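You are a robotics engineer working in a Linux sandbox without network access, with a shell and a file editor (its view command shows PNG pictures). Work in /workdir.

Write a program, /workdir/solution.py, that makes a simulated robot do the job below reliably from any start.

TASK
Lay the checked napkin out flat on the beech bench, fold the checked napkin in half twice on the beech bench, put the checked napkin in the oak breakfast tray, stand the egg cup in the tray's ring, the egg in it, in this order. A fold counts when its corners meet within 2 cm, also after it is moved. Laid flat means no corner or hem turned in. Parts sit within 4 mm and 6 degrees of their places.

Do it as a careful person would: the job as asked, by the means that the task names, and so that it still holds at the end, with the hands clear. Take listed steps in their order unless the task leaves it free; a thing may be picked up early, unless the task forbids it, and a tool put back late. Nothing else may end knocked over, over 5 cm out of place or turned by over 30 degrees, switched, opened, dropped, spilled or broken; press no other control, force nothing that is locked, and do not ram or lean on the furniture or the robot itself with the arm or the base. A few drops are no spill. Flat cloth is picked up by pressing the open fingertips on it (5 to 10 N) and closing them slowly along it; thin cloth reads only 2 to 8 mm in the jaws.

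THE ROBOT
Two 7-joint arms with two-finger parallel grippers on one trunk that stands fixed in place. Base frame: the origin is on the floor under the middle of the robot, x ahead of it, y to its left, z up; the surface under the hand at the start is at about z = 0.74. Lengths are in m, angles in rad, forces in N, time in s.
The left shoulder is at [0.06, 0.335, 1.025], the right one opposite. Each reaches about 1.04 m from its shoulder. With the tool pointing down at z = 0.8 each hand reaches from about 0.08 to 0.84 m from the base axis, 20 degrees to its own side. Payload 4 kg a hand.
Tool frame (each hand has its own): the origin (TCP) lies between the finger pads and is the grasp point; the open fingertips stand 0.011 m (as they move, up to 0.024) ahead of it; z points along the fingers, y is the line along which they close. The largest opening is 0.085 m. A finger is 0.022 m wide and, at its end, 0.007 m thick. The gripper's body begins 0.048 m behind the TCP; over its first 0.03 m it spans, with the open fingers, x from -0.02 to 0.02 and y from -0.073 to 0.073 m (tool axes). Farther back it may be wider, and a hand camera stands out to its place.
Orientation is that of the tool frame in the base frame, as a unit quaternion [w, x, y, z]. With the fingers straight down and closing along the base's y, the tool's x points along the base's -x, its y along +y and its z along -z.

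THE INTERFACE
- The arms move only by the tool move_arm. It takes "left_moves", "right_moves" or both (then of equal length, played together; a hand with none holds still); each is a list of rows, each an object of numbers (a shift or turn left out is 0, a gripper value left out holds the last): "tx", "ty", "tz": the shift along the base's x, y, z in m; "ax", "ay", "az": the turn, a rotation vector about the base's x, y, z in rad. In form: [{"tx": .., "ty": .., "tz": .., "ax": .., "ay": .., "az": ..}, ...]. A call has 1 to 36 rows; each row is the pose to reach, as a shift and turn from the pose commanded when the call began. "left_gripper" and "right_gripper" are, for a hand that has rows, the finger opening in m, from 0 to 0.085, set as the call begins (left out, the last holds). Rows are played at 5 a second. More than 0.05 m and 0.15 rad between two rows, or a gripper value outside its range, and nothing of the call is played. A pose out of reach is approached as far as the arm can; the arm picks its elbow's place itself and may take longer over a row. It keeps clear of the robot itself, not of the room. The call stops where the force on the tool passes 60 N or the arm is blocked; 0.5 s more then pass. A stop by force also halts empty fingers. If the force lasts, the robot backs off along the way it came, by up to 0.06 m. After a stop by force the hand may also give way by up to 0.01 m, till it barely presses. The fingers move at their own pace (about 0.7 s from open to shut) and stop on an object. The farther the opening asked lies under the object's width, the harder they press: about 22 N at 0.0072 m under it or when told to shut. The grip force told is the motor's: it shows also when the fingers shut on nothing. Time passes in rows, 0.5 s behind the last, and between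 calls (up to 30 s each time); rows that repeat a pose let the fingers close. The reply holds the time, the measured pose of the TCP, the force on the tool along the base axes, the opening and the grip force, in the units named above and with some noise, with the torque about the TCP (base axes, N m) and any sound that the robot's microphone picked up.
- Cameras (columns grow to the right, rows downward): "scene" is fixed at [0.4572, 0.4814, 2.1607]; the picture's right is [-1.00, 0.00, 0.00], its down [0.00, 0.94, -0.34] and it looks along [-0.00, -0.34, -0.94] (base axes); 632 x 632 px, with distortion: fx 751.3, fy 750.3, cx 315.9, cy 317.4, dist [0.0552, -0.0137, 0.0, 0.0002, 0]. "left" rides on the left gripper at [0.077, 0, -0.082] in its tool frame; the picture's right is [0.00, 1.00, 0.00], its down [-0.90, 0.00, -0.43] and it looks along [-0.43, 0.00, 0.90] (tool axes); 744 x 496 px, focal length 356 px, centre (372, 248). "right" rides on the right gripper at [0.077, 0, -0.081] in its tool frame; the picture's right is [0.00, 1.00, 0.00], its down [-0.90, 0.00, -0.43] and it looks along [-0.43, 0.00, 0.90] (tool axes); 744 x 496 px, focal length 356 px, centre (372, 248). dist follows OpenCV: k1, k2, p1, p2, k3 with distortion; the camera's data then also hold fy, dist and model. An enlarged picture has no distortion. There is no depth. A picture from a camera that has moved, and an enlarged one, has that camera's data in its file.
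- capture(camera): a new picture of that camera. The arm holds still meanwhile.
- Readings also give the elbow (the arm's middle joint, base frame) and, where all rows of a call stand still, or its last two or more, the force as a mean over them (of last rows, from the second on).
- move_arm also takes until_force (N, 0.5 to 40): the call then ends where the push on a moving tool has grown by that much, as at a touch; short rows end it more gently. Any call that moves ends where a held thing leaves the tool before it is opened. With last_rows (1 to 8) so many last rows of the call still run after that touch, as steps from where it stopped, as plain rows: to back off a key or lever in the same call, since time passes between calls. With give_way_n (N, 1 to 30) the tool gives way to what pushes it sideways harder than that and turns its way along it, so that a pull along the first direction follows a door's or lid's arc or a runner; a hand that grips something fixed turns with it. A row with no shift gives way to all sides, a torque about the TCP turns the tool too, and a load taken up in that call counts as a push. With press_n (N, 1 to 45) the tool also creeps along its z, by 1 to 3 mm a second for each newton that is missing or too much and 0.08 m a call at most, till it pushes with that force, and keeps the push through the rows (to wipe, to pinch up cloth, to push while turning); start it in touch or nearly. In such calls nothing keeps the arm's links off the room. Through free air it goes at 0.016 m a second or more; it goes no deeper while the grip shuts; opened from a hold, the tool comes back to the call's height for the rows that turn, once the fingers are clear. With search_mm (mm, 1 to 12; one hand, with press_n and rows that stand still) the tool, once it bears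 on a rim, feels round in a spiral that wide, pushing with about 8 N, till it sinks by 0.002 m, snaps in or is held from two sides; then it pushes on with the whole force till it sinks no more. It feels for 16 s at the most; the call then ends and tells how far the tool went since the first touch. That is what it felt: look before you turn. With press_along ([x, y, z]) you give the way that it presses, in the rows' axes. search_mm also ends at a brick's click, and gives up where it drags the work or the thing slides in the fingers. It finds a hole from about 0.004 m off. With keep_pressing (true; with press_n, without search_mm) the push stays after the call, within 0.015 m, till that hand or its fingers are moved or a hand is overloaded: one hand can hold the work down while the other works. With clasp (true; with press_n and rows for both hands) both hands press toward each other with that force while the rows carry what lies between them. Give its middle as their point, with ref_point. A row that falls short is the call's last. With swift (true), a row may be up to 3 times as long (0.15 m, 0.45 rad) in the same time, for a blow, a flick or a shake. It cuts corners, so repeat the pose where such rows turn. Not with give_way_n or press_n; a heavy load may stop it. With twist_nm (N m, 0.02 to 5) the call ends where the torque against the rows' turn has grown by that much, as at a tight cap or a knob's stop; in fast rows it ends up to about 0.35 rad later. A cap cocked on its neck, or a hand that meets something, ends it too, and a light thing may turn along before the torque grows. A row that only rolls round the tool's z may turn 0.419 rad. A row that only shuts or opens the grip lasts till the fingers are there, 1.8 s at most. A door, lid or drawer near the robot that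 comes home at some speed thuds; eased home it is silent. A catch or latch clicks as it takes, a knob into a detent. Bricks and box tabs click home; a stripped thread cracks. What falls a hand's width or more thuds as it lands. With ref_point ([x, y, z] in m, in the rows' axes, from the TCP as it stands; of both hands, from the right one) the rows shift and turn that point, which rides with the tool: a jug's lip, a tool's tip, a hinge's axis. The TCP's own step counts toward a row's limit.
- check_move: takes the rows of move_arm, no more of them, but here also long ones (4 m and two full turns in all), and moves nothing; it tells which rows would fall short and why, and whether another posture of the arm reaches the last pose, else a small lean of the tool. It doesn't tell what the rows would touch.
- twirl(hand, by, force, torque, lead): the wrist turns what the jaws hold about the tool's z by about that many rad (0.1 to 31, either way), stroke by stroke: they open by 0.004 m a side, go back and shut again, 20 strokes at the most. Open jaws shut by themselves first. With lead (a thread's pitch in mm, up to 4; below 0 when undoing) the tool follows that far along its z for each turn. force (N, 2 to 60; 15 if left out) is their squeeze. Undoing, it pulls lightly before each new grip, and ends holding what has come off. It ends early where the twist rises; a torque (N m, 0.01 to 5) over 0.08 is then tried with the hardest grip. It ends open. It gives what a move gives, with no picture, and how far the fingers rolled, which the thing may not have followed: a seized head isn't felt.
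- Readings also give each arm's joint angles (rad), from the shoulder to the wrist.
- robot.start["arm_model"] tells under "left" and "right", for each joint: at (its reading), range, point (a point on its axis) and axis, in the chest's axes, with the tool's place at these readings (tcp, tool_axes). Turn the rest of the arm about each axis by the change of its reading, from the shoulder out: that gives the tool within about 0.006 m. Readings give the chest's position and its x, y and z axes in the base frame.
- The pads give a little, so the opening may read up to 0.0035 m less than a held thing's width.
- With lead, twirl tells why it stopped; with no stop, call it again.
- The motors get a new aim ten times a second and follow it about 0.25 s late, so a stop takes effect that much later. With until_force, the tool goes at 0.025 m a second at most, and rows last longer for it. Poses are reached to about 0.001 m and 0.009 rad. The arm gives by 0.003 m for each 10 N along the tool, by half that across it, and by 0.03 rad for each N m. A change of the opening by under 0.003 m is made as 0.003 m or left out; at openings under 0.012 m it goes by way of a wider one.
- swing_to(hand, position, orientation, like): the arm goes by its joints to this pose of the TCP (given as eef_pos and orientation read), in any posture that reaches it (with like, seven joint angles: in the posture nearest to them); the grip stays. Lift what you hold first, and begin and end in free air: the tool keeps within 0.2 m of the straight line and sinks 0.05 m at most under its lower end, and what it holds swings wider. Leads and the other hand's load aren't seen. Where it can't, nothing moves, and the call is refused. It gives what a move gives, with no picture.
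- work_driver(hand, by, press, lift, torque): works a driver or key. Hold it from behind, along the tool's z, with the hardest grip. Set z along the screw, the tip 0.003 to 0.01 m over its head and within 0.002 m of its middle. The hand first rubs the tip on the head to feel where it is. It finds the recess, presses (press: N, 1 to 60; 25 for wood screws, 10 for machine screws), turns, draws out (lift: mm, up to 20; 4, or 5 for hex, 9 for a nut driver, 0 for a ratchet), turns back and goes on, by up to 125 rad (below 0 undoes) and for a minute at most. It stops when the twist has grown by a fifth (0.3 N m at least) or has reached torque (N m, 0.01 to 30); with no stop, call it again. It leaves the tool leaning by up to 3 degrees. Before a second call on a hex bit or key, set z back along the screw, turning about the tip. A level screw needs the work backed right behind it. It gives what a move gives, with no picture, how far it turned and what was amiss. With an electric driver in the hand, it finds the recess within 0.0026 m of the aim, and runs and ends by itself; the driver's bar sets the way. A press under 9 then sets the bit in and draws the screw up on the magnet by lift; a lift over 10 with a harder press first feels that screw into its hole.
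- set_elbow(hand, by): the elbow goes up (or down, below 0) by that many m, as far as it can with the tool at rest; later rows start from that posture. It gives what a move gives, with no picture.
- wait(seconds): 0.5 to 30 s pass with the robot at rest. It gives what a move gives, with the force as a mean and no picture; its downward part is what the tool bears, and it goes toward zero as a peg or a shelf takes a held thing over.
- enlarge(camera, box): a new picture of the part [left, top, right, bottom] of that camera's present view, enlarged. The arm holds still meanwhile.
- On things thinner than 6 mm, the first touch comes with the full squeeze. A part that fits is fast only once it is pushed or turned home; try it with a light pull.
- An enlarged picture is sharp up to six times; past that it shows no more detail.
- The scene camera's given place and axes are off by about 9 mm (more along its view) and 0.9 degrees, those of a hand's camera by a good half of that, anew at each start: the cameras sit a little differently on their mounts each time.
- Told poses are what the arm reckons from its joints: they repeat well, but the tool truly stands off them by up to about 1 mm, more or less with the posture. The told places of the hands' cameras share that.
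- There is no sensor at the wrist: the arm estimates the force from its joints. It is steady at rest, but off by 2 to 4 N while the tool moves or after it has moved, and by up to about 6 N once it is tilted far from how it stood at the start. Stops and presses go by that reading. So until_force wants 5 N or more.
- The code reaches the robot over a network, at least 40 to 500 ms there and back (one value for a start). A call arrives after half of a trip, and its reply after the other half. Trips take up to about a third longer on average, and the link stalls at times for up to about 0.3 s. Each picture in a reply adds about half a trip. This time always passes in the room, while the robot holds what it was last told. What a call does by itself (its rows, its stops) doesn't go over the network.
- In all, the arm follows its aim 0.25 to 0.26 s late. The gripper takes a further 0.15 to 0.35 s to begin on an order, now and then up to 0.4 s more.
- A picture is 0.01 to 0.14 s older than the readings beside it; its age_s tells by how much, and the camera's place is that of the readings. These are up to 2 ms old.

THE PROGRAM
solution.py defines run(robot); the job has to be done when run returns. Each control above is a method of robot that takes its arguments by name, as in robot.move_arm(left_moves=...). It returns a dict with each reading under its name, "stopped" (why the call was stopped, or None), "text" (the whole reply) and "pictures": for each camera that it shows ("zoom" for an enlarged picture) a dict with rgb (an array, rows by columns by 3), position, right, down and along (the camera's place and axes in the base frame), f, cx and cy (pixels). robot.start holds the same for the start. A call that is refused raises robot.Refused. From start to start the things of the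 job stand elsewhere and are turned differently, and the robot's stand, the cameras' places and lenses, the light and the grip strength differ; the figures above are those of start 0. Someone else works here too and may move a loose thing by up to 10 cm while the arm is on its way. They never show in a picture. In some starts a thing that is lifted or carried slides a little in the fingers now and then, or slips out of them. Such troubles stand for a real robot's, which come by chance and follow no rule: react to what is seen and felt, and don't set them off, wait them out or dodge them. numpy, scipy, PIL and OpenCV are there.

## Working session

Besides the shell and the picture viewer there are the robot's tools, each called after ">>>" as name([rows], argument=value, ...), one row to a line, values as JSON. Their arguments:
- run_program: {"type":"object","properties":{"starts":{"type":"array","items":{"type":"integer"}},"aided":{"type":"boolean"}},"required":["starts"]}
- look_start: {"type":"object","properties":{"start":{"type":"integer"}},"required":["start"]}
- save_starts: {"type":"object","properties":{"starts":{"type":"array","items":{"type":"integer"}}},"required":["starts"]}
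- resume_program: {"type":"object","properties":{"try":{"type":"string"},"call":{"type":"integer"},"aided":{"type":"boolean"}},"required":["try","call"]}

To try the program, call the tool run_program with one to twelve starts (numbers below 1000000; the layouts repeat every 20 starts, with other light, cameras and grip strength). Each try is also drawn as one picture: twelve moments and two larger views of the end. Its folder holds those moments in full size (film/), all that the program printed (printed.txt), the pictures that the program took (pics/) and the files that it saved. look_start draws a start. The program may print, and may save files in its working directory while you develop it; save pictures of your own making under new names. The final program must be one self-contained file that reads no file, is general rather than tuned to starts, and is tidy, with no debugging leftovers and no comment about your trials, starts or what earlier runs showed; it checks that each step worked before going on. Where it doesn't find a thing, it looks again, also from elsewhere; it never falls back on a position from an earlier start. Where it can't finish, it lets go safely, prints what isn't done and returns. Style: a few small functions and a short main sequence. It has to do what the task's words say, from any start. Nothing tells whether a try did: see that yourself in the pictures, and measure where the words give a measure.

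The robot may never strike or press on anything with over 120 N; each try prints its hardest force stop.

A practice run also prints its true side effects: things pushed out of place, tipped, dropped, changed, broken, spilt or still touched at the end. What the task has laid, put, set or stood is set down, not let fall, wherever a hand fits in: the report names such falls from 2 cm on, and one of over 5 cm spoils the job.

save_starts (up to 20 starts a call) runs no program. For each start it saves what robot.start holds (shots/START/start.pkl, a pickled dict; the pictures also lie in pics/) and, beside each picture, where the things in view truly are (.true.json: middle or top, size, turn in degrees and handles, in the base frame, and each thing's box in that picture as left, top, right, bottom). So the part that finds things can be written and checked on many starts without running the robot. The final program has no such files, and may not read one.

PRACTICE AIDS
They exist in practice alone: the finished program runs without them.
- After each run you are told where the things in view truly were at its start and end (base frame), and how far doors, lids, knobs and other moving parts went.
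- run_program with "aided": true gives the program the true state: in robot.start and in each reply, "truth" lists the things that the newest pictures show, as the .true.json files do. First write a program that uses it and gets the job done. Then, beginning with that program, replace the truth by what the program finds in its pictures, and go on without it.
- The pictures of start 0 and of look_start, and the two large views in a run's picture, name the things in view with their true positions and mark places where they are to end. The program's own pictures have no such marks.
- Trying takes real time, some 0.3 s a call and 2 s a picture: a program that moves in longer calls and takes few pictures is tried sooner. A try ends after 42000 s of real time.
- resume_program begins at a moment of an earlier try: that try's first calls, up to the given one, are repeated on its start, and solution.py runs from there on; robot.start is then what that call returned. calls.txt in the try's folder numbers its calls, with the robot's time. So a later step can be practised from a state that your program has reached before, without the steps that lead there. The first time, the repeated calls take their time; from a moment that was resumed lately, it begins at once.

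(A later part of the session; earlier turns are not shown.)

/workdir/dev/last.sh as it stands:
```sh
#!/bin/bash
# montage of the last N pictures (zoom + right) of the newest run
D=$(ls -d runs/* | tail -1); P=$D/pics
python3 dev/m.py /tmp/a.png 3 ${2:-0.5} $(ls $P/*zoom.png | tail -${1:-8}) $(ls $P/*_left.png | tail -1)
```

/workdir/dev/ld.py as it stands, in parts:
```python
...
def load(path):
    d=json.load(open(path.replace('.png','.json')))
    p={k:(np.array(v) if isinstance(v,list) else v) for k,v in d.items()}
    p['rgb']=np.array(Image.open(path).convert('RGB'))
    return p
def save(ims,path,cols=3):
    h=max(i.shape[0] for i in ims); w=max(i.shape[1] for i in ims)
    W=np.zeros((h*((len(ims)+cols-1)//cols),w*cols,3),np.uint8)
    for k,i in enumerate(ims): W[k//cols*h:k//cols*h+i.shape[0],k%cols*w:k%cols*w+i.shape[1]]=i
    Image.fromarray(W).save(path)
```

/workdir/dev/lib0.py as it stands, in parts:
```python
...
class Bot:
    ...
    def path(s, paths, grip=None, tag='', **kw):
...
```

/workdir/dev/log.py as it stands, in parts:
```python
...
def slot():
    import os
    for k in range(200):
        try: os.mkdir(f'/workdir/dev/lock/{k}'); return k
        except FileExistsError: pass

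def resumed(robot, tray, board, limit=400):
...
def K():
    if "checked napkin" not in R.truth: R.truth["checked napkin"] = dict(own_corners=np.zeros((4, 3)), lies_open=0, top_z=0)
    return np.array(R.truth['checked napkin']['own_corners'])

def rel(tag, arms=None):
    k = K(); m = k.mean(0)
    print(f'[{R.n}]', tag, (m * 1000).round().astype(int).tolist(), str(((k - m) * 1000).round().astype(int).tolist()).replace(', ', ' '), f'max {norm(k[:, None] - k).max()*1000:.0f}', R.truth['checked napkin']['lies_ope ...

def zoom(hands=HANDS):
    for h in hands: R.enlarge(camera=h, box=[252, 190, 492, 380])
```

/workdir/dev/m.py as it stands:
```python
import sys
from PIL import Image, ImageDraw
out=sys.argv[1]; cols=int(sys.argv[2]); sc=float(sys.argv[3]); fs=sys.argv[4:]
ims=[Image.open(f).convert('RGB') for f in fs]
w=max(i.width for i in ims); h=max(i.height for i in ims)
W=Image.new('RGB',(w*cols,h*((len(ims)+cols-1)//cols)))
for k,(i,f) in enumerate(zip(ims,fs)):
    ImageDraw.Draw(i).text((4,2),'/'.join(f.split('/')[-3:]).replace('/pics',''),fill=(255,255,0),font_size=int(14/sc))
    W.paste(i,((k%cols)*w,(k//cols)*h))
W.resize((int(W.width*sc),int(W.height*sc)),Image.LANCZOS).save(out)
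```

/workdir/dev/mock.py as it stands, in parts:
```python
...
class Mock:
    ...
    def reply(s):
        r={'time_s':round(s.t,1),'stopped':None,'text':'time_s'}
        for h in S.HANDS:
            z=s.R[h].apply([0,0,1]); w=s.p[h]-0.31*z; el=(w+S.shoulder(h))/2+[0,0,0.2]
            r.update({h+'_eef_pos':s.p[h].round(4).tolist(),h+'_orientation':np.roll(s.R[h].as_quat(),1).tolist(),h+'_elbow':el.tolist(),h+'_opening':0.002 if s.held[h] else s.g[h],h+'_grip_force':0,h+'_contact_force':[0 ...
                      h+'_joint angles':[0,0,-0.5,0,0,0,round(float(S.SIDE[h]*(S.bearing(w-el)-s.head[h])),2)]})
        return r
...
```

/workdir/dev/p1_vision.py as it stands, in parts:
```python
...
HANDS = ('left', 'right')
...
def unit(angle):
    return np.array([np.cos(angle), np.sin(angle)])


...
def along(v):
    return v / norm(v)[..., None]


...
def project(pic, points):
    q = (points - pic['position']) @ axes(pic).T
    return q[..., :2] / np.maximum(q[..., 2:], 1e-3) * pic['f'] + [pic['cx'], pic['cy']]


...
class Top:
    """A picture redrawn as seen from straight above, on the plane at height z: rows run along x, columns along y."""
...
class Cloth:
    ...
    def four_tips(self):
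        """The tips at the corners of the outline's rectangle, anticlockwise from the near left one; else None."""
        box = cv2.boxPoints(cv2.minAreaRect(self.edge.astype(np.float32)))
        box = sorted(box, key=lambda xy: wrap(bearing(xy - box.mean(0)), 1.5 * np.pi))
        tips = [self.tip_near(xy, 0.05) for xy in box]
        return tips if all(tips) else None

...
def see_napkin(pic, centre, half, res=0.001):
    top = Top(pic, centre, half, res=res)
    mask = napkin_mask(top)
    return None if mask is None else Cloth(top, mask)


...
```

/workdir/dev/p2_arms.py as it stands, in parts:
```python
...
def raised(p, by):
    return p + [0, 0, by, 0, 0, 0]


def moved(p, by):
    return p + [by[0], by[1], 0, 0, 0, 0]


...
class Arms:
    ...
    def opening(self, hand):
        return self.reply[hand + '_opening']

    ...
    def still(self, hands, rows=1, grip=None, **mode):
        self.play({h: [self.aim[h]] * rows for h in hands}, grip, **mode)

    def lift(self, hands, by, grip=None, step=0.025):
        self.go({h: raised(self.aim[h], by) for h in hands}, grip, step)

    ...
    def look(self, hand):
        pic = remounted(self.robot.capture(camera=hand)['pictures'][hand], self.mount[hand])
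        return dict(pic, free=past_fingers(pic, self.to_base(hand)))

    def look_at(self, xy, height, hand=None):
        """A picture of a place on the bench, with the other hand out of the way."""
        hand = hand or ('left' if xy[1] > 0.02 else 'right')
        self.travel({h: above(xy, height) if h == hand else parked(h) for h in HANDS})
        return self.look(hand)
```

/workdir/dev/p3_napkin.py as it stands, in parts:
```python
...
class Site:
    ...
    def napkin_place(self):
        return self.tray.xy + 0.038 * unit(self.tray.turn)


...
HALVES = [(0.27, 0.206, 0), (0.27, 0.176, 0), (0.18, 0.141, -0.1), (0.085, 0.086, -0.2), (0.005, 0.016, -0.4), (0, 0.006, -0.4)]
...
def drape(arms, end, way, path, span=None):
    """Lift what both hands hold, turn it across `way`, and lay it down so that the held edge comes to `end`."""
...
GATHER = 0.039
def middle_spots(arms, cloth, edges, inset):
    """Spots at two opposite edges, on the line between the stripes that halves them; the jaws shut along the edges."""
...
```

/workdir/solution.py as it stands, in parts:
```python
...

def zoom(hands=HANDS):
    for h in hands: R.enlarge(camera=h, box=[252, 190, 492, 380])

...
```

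```bash
cd /workdir; for n in 036 037 038 039 040 041 042 043 044 045 046; do python3 - <<EOF
s=open('runs/${n}_start14/solution.py').read(); t=s[s.index('def zoom'):]
open('/tmp/t${n}.txt','w').write(t)
EOF
done; cat /tmp/t046.txt; diff /tmp/t036.txt /tmp/t046.txt | grep '^<' | head -20; grep -h -E "^    v = " runs/04[789]*/solution.py runs/051*/solution.py
```

```text
def zoom(hands=HANDS):
    for h in hands: R.enlarge(camera=h, box=[252, 190, 492, 380])

def tell(tag, arms, K0, hands=('right',)):
    zoom(hands); print(tag, str(((K() - K0)[:, :2] * 1000).round().astype(int).tolist()).replace(', ', ' '), [(arms.opening(h), arms.reply[h + '_eef_pos'][2]) for h in HANDS])

def rolled(p, roll, inset):
    """P's spot with another roll (outer corner down) and inset of the finger's middle."""
    inward = -unit(p[3])
    return np.r_[p[:2] + (inset - 0.016) * inward, p[2] + 0.011 * abs(roll), p[3], roll * inward]

def grab(arms, spots, k):
    K0 = K(); P = spots['right']
    def down(spots, o, press=9):
        arms.travel({h: raised(p, 0.03) for h, p in spots.items()}, o); arms.go({h: raised(p, -0.004 * (o > 0.06)) for h, p in spots.items()}); arms.still(spots, 4, press_n=press)
    if k == 0:
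        down(spots, 0.072)
        for o in (0.052, 0.033): arms.still(spots, 1, o, press_n=9)
        tell('pressed', arms, K0); arms.lift(spots, 0.007); tell('unloaded', arms, K0)
        for o in (0.016, 0.0): arms.still(spots, 1, o); tell(o, arms, K0)
    if k == 1:
        pinch(arms, spots, 0.039); tell('stage 1', arms, K0)
        arms.go({h: raised(p, 0.006) for h, p in spots.items()}, step=0.015); arms.still(['right'], 1, 0.04); tell('reopened', arms, K0)
        arms.go({'right': moved(raised(P, -0.002), 0.004 * unit(P[3]))})
        for o in (0.02, 0.0): arms.still(['right'], 1, o); tell(o, arms, K0)
    if k == 2:
        q = rolled(P, 0.0, 0.008)
        arms.travel({'right': raised(q, 0.03)}, 0.039); arms.go({'right': q}); arms.still(['right'], 3, press_n=3)
        arms.go({'right': moved(arms.aim['right'], -0.011 * unit(P[3]))}, step=0.005, press_n=3); tell('pushed', arms, K0)
        arms.lift(['right'], 0.02); tell('left alone', arms, K0)
        spots['right'] = rolled(P, 0.25, 0.013); arms.go({h: [raised(p, 0.02), p] for h, p in spots.items()}, 0.039); arms.still(spots, 4, press_n=9)
        for o in (0.026, 0.013, 0.0): arms.still(spots, 1, o, press_n=9); tell(o, arms, K0)
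    if k in (3, 4):
        o, press = ((0.048, 9), (0.044, 25))[k - 3]
        if k == 3: spots['right'] = rolled(P, 0.22, 0.02)
        down(spots, o, press)
        for s in (2 / 3, 1 / 3, 0): arms.still(spots, 1, s * o, press_n=press); tell(round(s * o, 3), arms, K0)
    if k >= 9:
        drag, roll, start, o = {9: (0.015, 0.2, 0.0, 0.039), 10: (0.02, 0.12, -0.003, 0.039), 11: (0.011, 0.3, 0.002, 0.039)}[k]; print(drag, roll, start)
        spots['right'] = rolled(P, -0.12, start); down(spots, o, 4); inward = -unit(P[3]); a = dict(arms.aim)
        p = moved(a['right'], drag * inward); q = np.r_[p[:4], roll * inward]
        arms.go({'left': [a['left']] * 2, 'right': [p, q]}, step=0.005, press_n=4)
        arms.still(spots, 2, press_n=9); tell('rolled', arms, K0)
        for s in (2 / 3, 1 / 3, 0): arms.still(spots, 1, s * o, press_n=9); tell(round(s * o, 3), arms, K0)
    elif k >= 5:
        roll, inset = {5: (0.25, 0.013), 6: (0.25, 0.018), 7: (0.25, 0.008), 8: (0.03, 0.008), 9: (0.45, 0.008)}[k]; print(roll, inset)
        spots['right'] = rolled(P, roll, inset); down(spots, 0.039); zoom(['right'])
        for o in (0.026, 0.013, 0.0): arms.still(spots, 1, o, press_n=9); tell(o, arms, K0)
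    arms.lift(spots, 0.03, 0.0, 0.015); tell('up', arms, K0)
    d = (K() - K0)[:, :2]
    return max(norm(d[0] - d[3]), norm(d[1] - d[2])) < 0.012

def run(robot):
    arms, site = resumed(robot, (0.403, 0.373, -0.007), (0.309, -0.287, -0.147)); k = slot(); print('variant', k)
    cloth = see_napkin(arms.look('left'), (0.46, 0.03), 0.3)
    nl, nr, fr, fl = cloth.four_tips()
    if not grab(arms, middle_spots(arms, cloth, {'left': (fr, fl), 'right': (nl, nr)}, 0.016), k): return
    drape(arms, np.array([site.napkin_place()[0], site.y + 0.16]), unit(np.pi / 2), HALVES)
    arms.look_at(np.array([0.44, 0.1]), 0.22); rel('fold 2')
<     grab(arms, middle_spots(arms, cloth, {'left': (fr, fl), 'right': (nl, nr)}, 0.016), k)
<     if arms.opening('right') < 0.0026: return
    v = v - v.mean(-1, keepdims=True)
    v = v - v.mean(-1, keepdims=True)
    v = v - v.mean(-1, keepdims=True)
    v = v - v.mean(-1, keepdims=True)
```

```bash
cd /workdir; rm -rf dev/lock/*; cat > dev/x7.py <<'EOF'

def tell(tag, arms, K0, hands=('right',)):
    zoom(hands); print(tag, str(((K() - K0)[:, :2] * 1000).round().astype(int).tolist()).replace(', ', ' '), [(arms.opening(h), arms.reply[h + '_grip_force']) for h in HANDS], R.truth['checked napkin']['top_z'])

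def shut(arms, hand, p, o):
    arms.go({hand: [raised(p, 0.02), p]}, o); arms.still([hand], 4, press_n=9)
    if hand == 'right': zoom([hand])
    for share in (2 / 3, 1 / 3, 0): arms.still([hand], 1, share * o, press_n=9)

def run(robot):
    arms, site = resumed(robot, (0.403, 0.373, -0.007), (0.309, -0.287, -0.147)); k = slot()
    v = {0: (0.06, 0.045, 0.015, 0.010, -0.03), 1: (0.06, 0.045, 0.015, 0.010, -0.03)}[k]; print('variant', k, v)
    depth, high, back, cover, roll = v
    cloth = see_napkin(arms.look('left'), (0.46, 0.03), 0.3)
    nl, nr, fr, fl = cloth.four_tips(); K0 = K()
    spots = middle_spots(arms, cloth, {'left': (fr, fl), 'right': (nl, nr)}, 0.016)
    O, P = spots['left'], spots['right']; inward = along(O[:2] - P[:2])
    mid = np.r_[O[:2] - depth * inward, O[2] + 0.002, O[3], -0.25 * inward]
    arms.go({'right': moved(arms.aim['right'], -0.04 * inward), 'left': raised(mid, 0.04)})
    shut(arms, 'left', mid, 0.029); a = arms.aim['left']
    arms.go({'left': raised(moved(a, back * inward), high)}, step=0.02); tell('peeled', arms, K0)
    q = np.r_[P[:2] + (cover - 0.011 - 0.016) * inward, P[2:4], roll * inward]
    arms.go({'right': raised(q, 0.04)}, GATHER); zoom(['right'])
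    shut(arms, 'right', q, GATHER); arms.lift(['right'], 0.004); tell('lower', arms, K0)
    arms.go({'left': raised(moved(a, 0.005 * inward), 0.005)}, step=0.02); arms.still(['left'], 1, GATHER)
    arms.go({'left': [raised(arms.aim['left'], 0.03), raised(O, 0.03)]}); tell('back', arms, K0, HANDS)
    shut(arms, 'left', O, GATHER)
    arms.lift(spots, 0.03, 0.0, 0.015); tell('up', arms, K0, HANDS)
    go = arms.go
    def told(*a, **kw):
        go(*a, **kw); arms.look('right'); rel('drape', arms); arms.go = go
    arms.go = told
    drape(arms, np.array([site.napkin_place()[0], site.y + 0.15]), unit(np.pi / 2), HALVES)
    arms.look_at(np.array([0.44, 0.1]), 0.22); rel('fold 2')
EOF
cat dev/p1_vision.py dev/p2_arms.py dev/p3_napkin.py dev/log.py dev/x7.py > solution.py; python3 -c "import solution"
```

```text
(no output)
```

>>> resume_program(try="027_start14", call=68, aided=true)

```text
start 14: the program ran to its end; ended at 217 s after 45 calls; force stops 0; side effects: none; picture: runs/061_start14/film.png
truly, at the start (base frame, m): checked napkin middle [0.579, -0.349, 0.758], its own corners [[0.608, -0.276, 0.745], [0.68, -0.346, 0.743], [0.608, -0.473, 0.741], [0.411, -0.302, 0.741]], 30% lying open; beech bench top [0.585, 0.19, 0.74], turned -90.0 degrees; oak breakfast tray top [0.443, 0.37, 0.746], turned -90.0 degrees; egg cup middle [0.299, -0.333, 0.771], turned -8.0 degrees; boiled egg middle [0.312, -0.244, 0.777], turned -8.0 degrees; oak breakfast tray middle [0.405, 0.37, 0.751], turned -90.0 degrees; egg board middle [0.305, -0.288, 0.752], turned -8.0 degrees
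truly, at the end (base frame, m): checked napkin middle [0.45, 0.109, 0.743], its own corners [[0.38, 0.006, 0.753], [0.365, 0.04, 0.748], [0.368, 0.008, 0.743], [0.369, 0.008, 0.75]], 26% lying open; beech bench top [0.585, 0.19, 0.74], turned -90.0 degrees; oak breakfast tray top [0.443, 0.37, 0.746], turned -90.0 degrees; egg cup middle [0.299, -0.333, 0.771], turned -8.0 degrees; boiled egg middle [0.312, -0.244, 0.777], turned -8.0 degrees; oak breakfast tray middle [0.405, 0.37, 0.751], turned -90.0 degrees; egg board middle [0.305, -0.288, 0.752], turned -8.0 degrees
variant 0 (0.06, 0.045, 0.015, 0.01, -0.03)
peeled [[6 32] [9 -27] [6 -2] [8 5]] [(0.0021, 12.2), (0.0851, 0.1)] 0.794
lower [[-3 48] [0 -42] [-6 -16] [-4 20]] [(0.0021, 11.7), (0.0024, 6.0)] 0.794
back [[-4 46] [-6 -41] [-13 -17] [-3 20]] [(0.0388, 0.1), (0.0024, 5.9)] 0.777
up [[6 47] [5 -45] [1 -21] [10 23]] [(0.0035, 4.3), (0.0024, 5.9)] 0.796
[40] drape [369, -101, 779] [[7 -12 -3] [-1 10 17] [-4 6 -8] [-1 -5 -6]] max 31 0.07 0.973 [0.0035, 0.0024]
[45] fold 2 [370, 16, 748] [[10 -10 5] [-6 24 0] [-3 -8 -5] [-2 -8 2]] max 37 0.26 0.758
```

```bash
cd /workdir; dev/last.sh 8 0.6
```

```text
(no output)
```

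View /tmp/a.png

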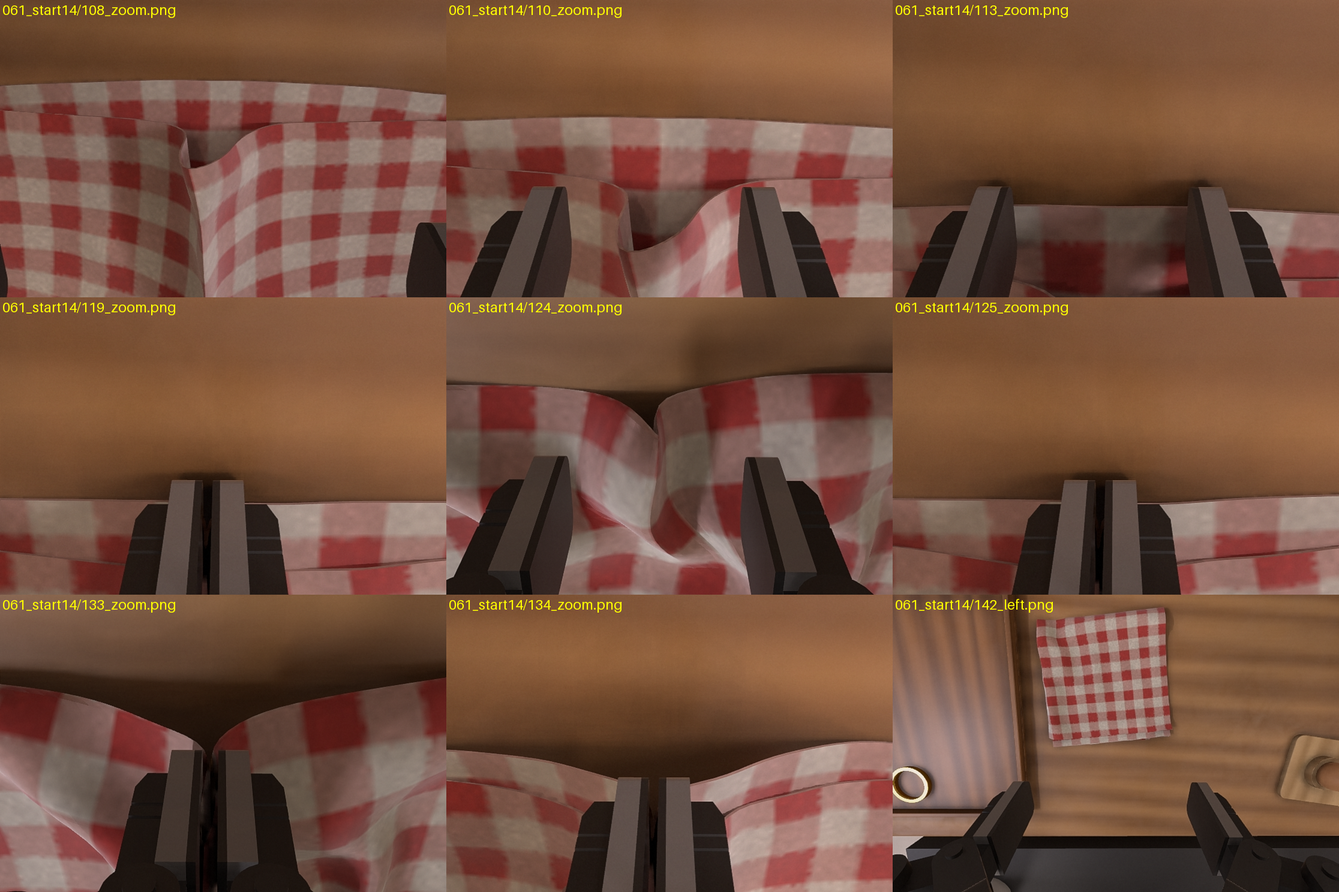

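```bash
cd /workdir; python3 - <<'EOF'
import json,glob
for k in range(20):
    T=json.load(open(f'shots/{k}/pics/000_scene.true.json'))
    th={t['name']+('' if 'centre' in t else ' top'):t for t in T['things']}
    if k==0: print(json.dumps(T)[:2600])
    g=lambda n:(th[n]['centre'] if n in th else None)
    print(k,'cup',g('egg cup'),'egg',g('boiled egg'),th.get('boiled egg',{}).get('size'),th.get('boiled egg',{}).get('tilt'),'board',g('egg board'),'tray',g('oak breakfast tray'), [n for n in th if n not in ('egg cup','boiled egg','egg board','oak breakfast tray','oak breakfast tray top','checked napkin','beech bench top')])
EOF
ls runs/035_start*/pics | head -30
```

```text
{"time_s": 0.0, "things": [{"name": "checked napkin", "centre": [0.657, -0.38, 0.758], "corners": [[0.513, -0.317, 0.751], [0.672, -0.482, 0.754], [0.772, -0.373, 0.753], [0.566, -0.247, 0.741]], "top_z": 0.796, "own_corners": [[0.707, -0.352, 0.74], [0.75, -0.432, 0.742], [0.629, -0.442, 0.74], [0.566, -0.247, 0.741]], "lies_open": 0.27, "box": [178, 119, 298, 222]}, {"name": "beech bench", "top": [0.685, 0.14, 0.74], "size": [1.33, 0.79], "yaw": -90.0}, {"name": "oak breakfast tray", "top": [0.543, 0.32, 0.746], "size": [0.24, 0.244], "yaw": -90.0}, {"name": "egg cup", "centre": [0.405, -0.385, 0.771], "size": [0.05, 0.05, 0.042], "yaw": 0.0, "tilt": 0, "foot_top_z": [0.75, 0.792], "box": [338, 142, 361, 171]}, {"name": "boiled egg", "centre": [0.405, -0.295, 0.777], "size": [0.043, 0.042, 0.055], "yaw": 0.0, "tilt": 0, "foot_top_z": [0.75, 0.805], "box": [339, 182, 360, 205]}, {"name": "egg board", "centre": [0.405, -0.34, 0.752], "size": [0.11, 0.2, 0.024], "yaw": 0.0, "tilt": 0, "foot_top_z": [0.74, 0.764], "box": [323, 141, 376, 225]}, {"name": "oak breakfast tray", "centre": [0.505, 0.32, 0.751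], "size": [0.26, 0.34, 0.022], "yaw": -90.0, "tilt": 0, "foot_top_z": [0.74, 0.762], "box": [206, 422, 397, 569]}]}
0 cup [0.405, -0.385, 0.771] egg [0.405, -0.295, 0.777] [0.043, 0.042, 0.055] 0 board [0.405, -0.34, 0.752] tray [0.505, 0.32, 0.751] []
1 cup [0.369, -0.265, 0.771] egg [0.369, -0.183, 0.777] [0.043, 0.042, 0.055] 0 board [0.415, -0.24, 0.752] tray [0.505, 0.42, 0.751] []
2 cup [0.307, -0.345, 0.771] egg [0.314, -0.263, 0.777] [0.043, 0.042, 0.055] 0 board [0.315, -0.308, 0.752] tray [0.405, 0.37, 0.751] []
3 cup [0.37, -0.343, 0.771] egg [0.401, -0.243, 0.777] [0.043, 0.042, 0.055] 0 board [0.405, -0.288, 0.752] tray [0.505, 0.37, 0.751] []
4 cup [0.408, -0.234, 0.771] egg [0.366, -0.156, 0.777] [0.043, 0.042, 0.055] 0 board [0.411, -0.189, 0.752] tray [0.505, 0.47, 0.751] []
5 cup [0.398, -0.35, 0.771] egg [0.411, -0.261, 0.777] [0.043, 0.042, 0.055] 0 board [0.404, -0.305, 0.752] tray [0.505, 0.37, 0.751] []
6 cup [0.315, -0.285, 0.771] egg [0.315, -0.195, 0.777] [0.043, 0.042, 0.055] 0 board [0.315, -0.24, 0.752] tray [0.405, 0.42, 0.751] []
7 cup [0.288, -0.276, 0.771] egg [0.275, -0.187, 0.777] [0.043, 0.042, 0.055] 0 board [0.282, -0.232, 0.752] tray [0.405, 0.42, 0.751] []
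8 cup [0.281, -0.337, 0.771] egg [0.285, -0.248, 0.777] [0.043, 0.042, 0.055] 0 board [0.283, -0.292, 0.752] tray [0.405, 0.37, 0.751] []
9 cup [0.345, -0.441, 0.771] egg [0.344, -0.361, 0.777] [0.043, 0.042, 0.055] 0 board [0.343, -0.406, 0.752] tray [0.455, 0.27, 0.751] []
10 cup [0.381, -0.31, 0.771] egg [0.396, -0.23, 0.777] [0.043, 0.042, 0.055] 0 board [0.401, -0.275, 0.752] tray [0.505, 0.37, 0.751] []
11 cup [0.316, -0.439, 0.771] egg [0.358, -0.34, 0.777] [0.043, 0.042, 0.055] 0 board [0.361, -0.385, 0.752] tray [0.455, 0.27, 0.751] []
12 cup [0.331, -0.393, 0.771] egg [0.352, -0.294, 0.777] [0.043, 0.042, 0.055] 0 board [0.357, -0.338, 0.752] tray [0.455, 0.32, 0.751] []
13 cup [0.404, -0.397, 0.771] egg [0.401, -0.319, 0.777] [0.043, 0.042, 0.055] 0 board [0.399, -0.364, 0.752] tray [0.505, 0.32, 0.751] []
14 cup [0.299, -0.333, 0.771] egg [0.312, -0.244, 0.777] [0.043, 0.042, 0.055] 0 board [0.305, -0.288, 0.752] tray [0.405, 0.37, 0.751] []
15 cup [0.279, -0.292, 0.771] egg [0.301, -0.194, 0.777] [0.043, 0.042, 0.055] 0 board [0.303, -0.239, 0.752] tray [0.405, 0.42, 0.751] []
16 cup [0.401, -0.342, 0.771] egg [0.383, -0.265, 0.777] [0.043, 0.042, 0.055] 0 board [0.39, -0.31, 0.752] tray [0.505, 0.37, 0.751] []
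17 cup [0.381, -0.35, 0.771] egg [0.397, -0.261, 0.777] [0.043, 0.042, 0.055] 0 board [0.389, -0.305, 0.752] tray [0.505, 0.37, 0.751] []
18 cup [0.317, -0.421, 0.771] egg [0.342, -0.343, 0.777] [0.043, 0.042, 0.055] 0 board [0.347, -0.387, 0.752] tray [0.455, 0.27, 0.751] []
19 cup [0.37, -0.221, 0.771] egg [0.414, -0.144, 0.777] [0.043, 0.042, 0.055] 0 board [0.415, -0.189, 0.752] tray [0.505, 0.47, 0.751] []
runs/035_start20/pics:
000_left.json
000_left.png
000_right.json
000_right.png
000_scene.json
000_scene.png
003_left.json
003_left.png
005_right.json
005_right.png
008_right.json
008_right.png
024_left.json
024_left.png
041_right.json
041_right.png
060_right.json
060_right.png
077_right.json
077_right.png
094_right.json
094_right.png
110_right.json
110_right.png
118_right.json
118_right.png
121_left.json
121_left.png
122_right.json
```

```bash
cd /workdir; python3 - <<'EOF'
import glob,cv2,numpy as np,json
from PIL import Image
fs=[sorted(glob.glob(d+'/pics/00[4-7]_right.png'))[0] for d in sorted(glob.glob('runs/035_start*'))]
print(fs[:2], json.load(open(fs[0].replace('.png','.json'))))
import sys; sys.path.insert(0,'.'); import solution as S
out=[]
for f in fs:
    j=json.load(open(f.replace('.png','.json'))); im=np.array(Image.open(f).convert('RGB'))
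    k=int(f.split('start')[1].split('/')[0])%20
    th={t['name']+('' if 'centre' in t else ' top'):t for t in json.load(open(f'shots/{k}/pics/000_scene.true.json'))['things']}
    pic={a:np.array(j[a]) for a in ('position','right','down','along','f','cx','cy')} if 'position' in j else None
    c=S.project(pic,np.array(th['egg board']['centre'])).astype(int)
    p=np.pad(im,((100,100),(100,100),(0,0)))[c[1]+50:c[1]+140,c[0]+20:c[0]+180]
    out.append(cv2.resize(p,None,fx=2,fy=2,interpolation=cv2.INTER_CUBIC))
Image.fromarray(np.vstack([np.hstack(out[i:i+4]) for i in (0,4,8)])).save('/tmp/a.png')
EOF
```

```text
['runs/035_start20/pics/005_right.png', 'runs/035_start21/pics/005_right.png'] {'position': [0.4037, -0.259, 1.3014], 'right': [-0.0009, -1.0, 0.0062], 'down': [-0.9818, 0.002, 0.1903], 'along': [-0.1904, -0.0059, -0.9817], 'f': 355.8, 'cx': 372.0, 'cy': 248.0, 'age_s': 0.024}
```

View /tmp/a.png

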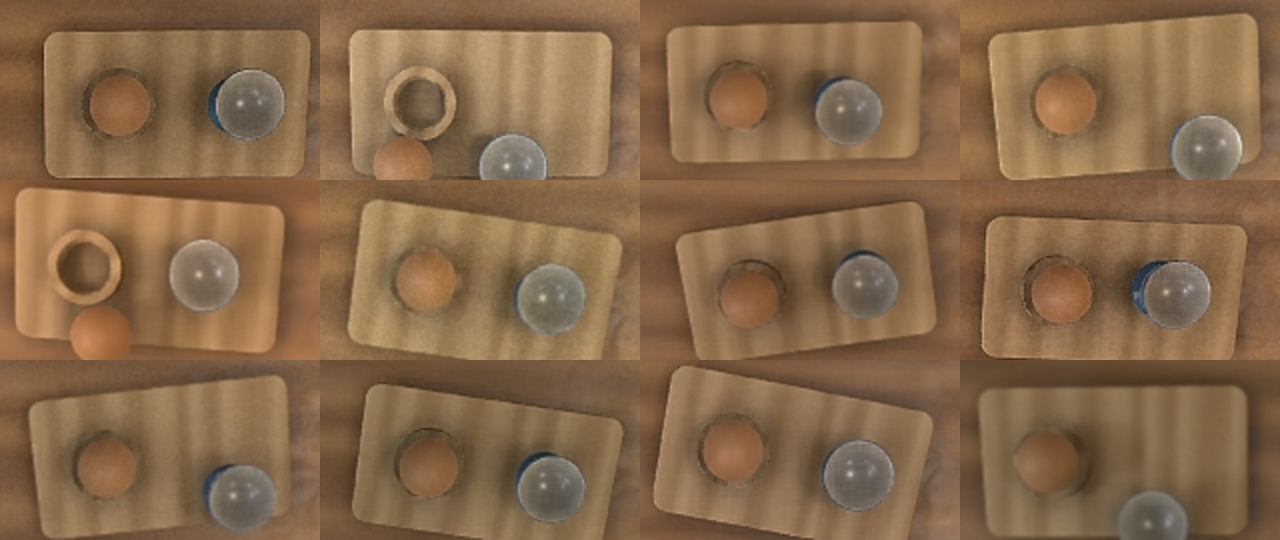

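```bash
cd /workdir; grep -h MOVED runs/*/printed.txt | sed 's/^ *\[[0-9]*\] //' | awk '{print $2,$3}' | sort | uniq -c; grep MOVED runs/03[0-5]*/printed.txt | head -8 | cut -c1-170; cat dev/sv.py; python3 - <<'EOF'
import glob,cv2,numpy as np,json,sys
from PIL import Image
sys.path.insert(0,'.'); import solution as S
out=[]
for d in sorted(glob.glob('runs/035_start*')):
    k=int(d.split('start')[1])%20
    th={t['name']+('' if 'centre' in t else ' top'):t for t in json.load(open(f'shots/{k}/pics/000_scene.true.json'))['things']}
    def load(f):
        j=json.load(open(f.replace('.png','.json'))); pic={a:np.array(j[a]) for a in ('position','right','down','along','f','cx','cy')}; pic['rgb']=np.array(Image.open(f).convert('RGB')); pic['free']=np.ones(pic['rgb'].shape[:2],np.uint8); return pic
    r=load(sorted(glob.glob(d+'/pics/00[4-7]_right.png'))[0]); l=load(sorted(glob.glob(d+'/pics/00[1-5]_left.png'))[0])
    def col(pic,xy,z):
        t=S.Top(pic,xy,0.008,z); return f'{t.red.mean():.2f} {t.tan.mean():.2f} {t.light.mean():.1f}'
    b=np.array(th['egg board']['centre']); ring=np.array(th['oak breakfast tray']['centre'][:2])+(-0.116,0.05)
    print(k,'egg',col(r,th['boiled egg']['centre'],0.78),'| cup',col(r,th['egg cup']['centre'],0.785),'| board',col(r,b+(0.04,0,0),0.75),'| bench',col(r,b+(0,0.14,0),0.74))
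    out.append(cv2.resize(S.Top(l,ring,0.05,0.76).rgb[::-1,::-1],None,fx=2,fy=2))
Image.fromarray(np.vstack([np.hstack(out[i:i+6]) for i in (0,6)])).save('/tmp/a.png')
EOF
```

```text
"""sv.py cols half kind runs... : draw the pictures taken by function `kind` in these runs"""
import sys,re; sys.path.insert(0,'/workdir/dev')
from t1 import *
def shots(run,kind):
    fs=[f for f in sorted(glob.glob(f'/workdir/runs/{run}/pics/*.png')) if '/000_' not in f]
    L=open(f'/workdir/runs/{run}/log.txt').read().split('\n'); out=[]
    ms=[(re.match(r"\[(\d+)\] (\S*) .*'camera': '(\w+)'",l),i) for i,l in enumerate(L)]; ms=[(m,i) for m,i in ms if m]
    for (m,i),f in zip(ms,fs):
        if re.search(kind,m[2]): out.append((f,int(m[1]),np.array(eval(L[i+1].split('NAPKIN ')[1].split(']]')[0]+']]'))/1000 if 'NAPKIN' in L[i+1] else None))
    return out
if __name__=='__main__':
    cols,half,kind=int(sys.argv[1]),float(sys.argv[2]),sys.argv[3]; ims=[]; sl=eval('slice(%s)'%os.environ.get('N','99')); SZ=int(os.environ.get('SZ',300))
    for run in sys.argv[4:]:
        for f,n,K in shots(run,kind)[sl]:
            if 'scene' in f: continue
            p=cal(f); c=see_napkin(p,centre_of(p),half)
            if not c: continue
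            im=draw(c,f"{run.replace('_start','s')} [{n}] {f[-12:-4]}",SZ)
            if K is not None:
                for j,k in enumerate(K): cv2.putText(im,str(j),tuple(int(SZ*(1-v/(2*half)))+d for v,d in zip((k[:2]-c.top.origin)[::-1],(-3,4))),0,0.4,(0,255,0),1)
            ims.append(im)
    save(ims,'/tmp/a.png',cols)
0 egg 0.36 0.41 4.6 | cup 0.10 0.14 4.7 | board 0.25 0.38 4.6 | bench 0.35 0.43 4.4
1 egg 0.32 0.37 4.8 | cup 0.05 0.08 4.8 | board 0.18 0.30 5.0 | bench 0.28 0.31 4.7
2 egg 0.37 0.42 4.7 | cup 0.11 0.13 4.6 | board 0.25 0.34 4.8 | bench 0.35 0.39 4.5
3 egg 0.33 0.39 4.8 | cup 0.08 0.13 4.7 | board 0.22 0.35 4.9 | bench 0.33 0.41 4.6
4 egg 0.43 0.50 4.6 | cup 0.15 0.15 4.7 | board 0.28 0.38 4.9 | bench 0.37 0.37 4.6
5 egg 0.31 0.40 4.8 | cup 0.06 0.14 4.8 | board 0.21 0.38 4.8 | bench 0.29 0.40 4.6
7 egg 0.37 0.39 4.6 | cup 0.12 0.14 4.7 | board 0.24 0.32 4.8 | bench 0.33 0.31 4.5
9 egg 0.40 0.44 4.6 | cup 0.11 0.08 4.7 | board 0.25 0.34 4.8 | bench 0.37 0.40 4.4
12 egg 0.33 0.36 4.7 | cup 0.08 0.09 4.6 | board 0.21 0.31 4.8 | bench 0.31 0.37 4.5
14 egg 0.33 0.41 4.5 | cup 0.06 0.13 4.7 | board 0.22 0.36 4.6 | bench 0.29 0.36 4.4
17 egg 0.35 0.38 4.7 | cup 0.08 0.06 4.6 | board 0.22 0.30 4.8 | bench 0.33 0.33 4.5
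19 egg 0.35 0.45 4.5 | cup 0.05 0.08 4.6 | board 0.19 0.32 4.7 | bench 0.27 0.31 4.5
```

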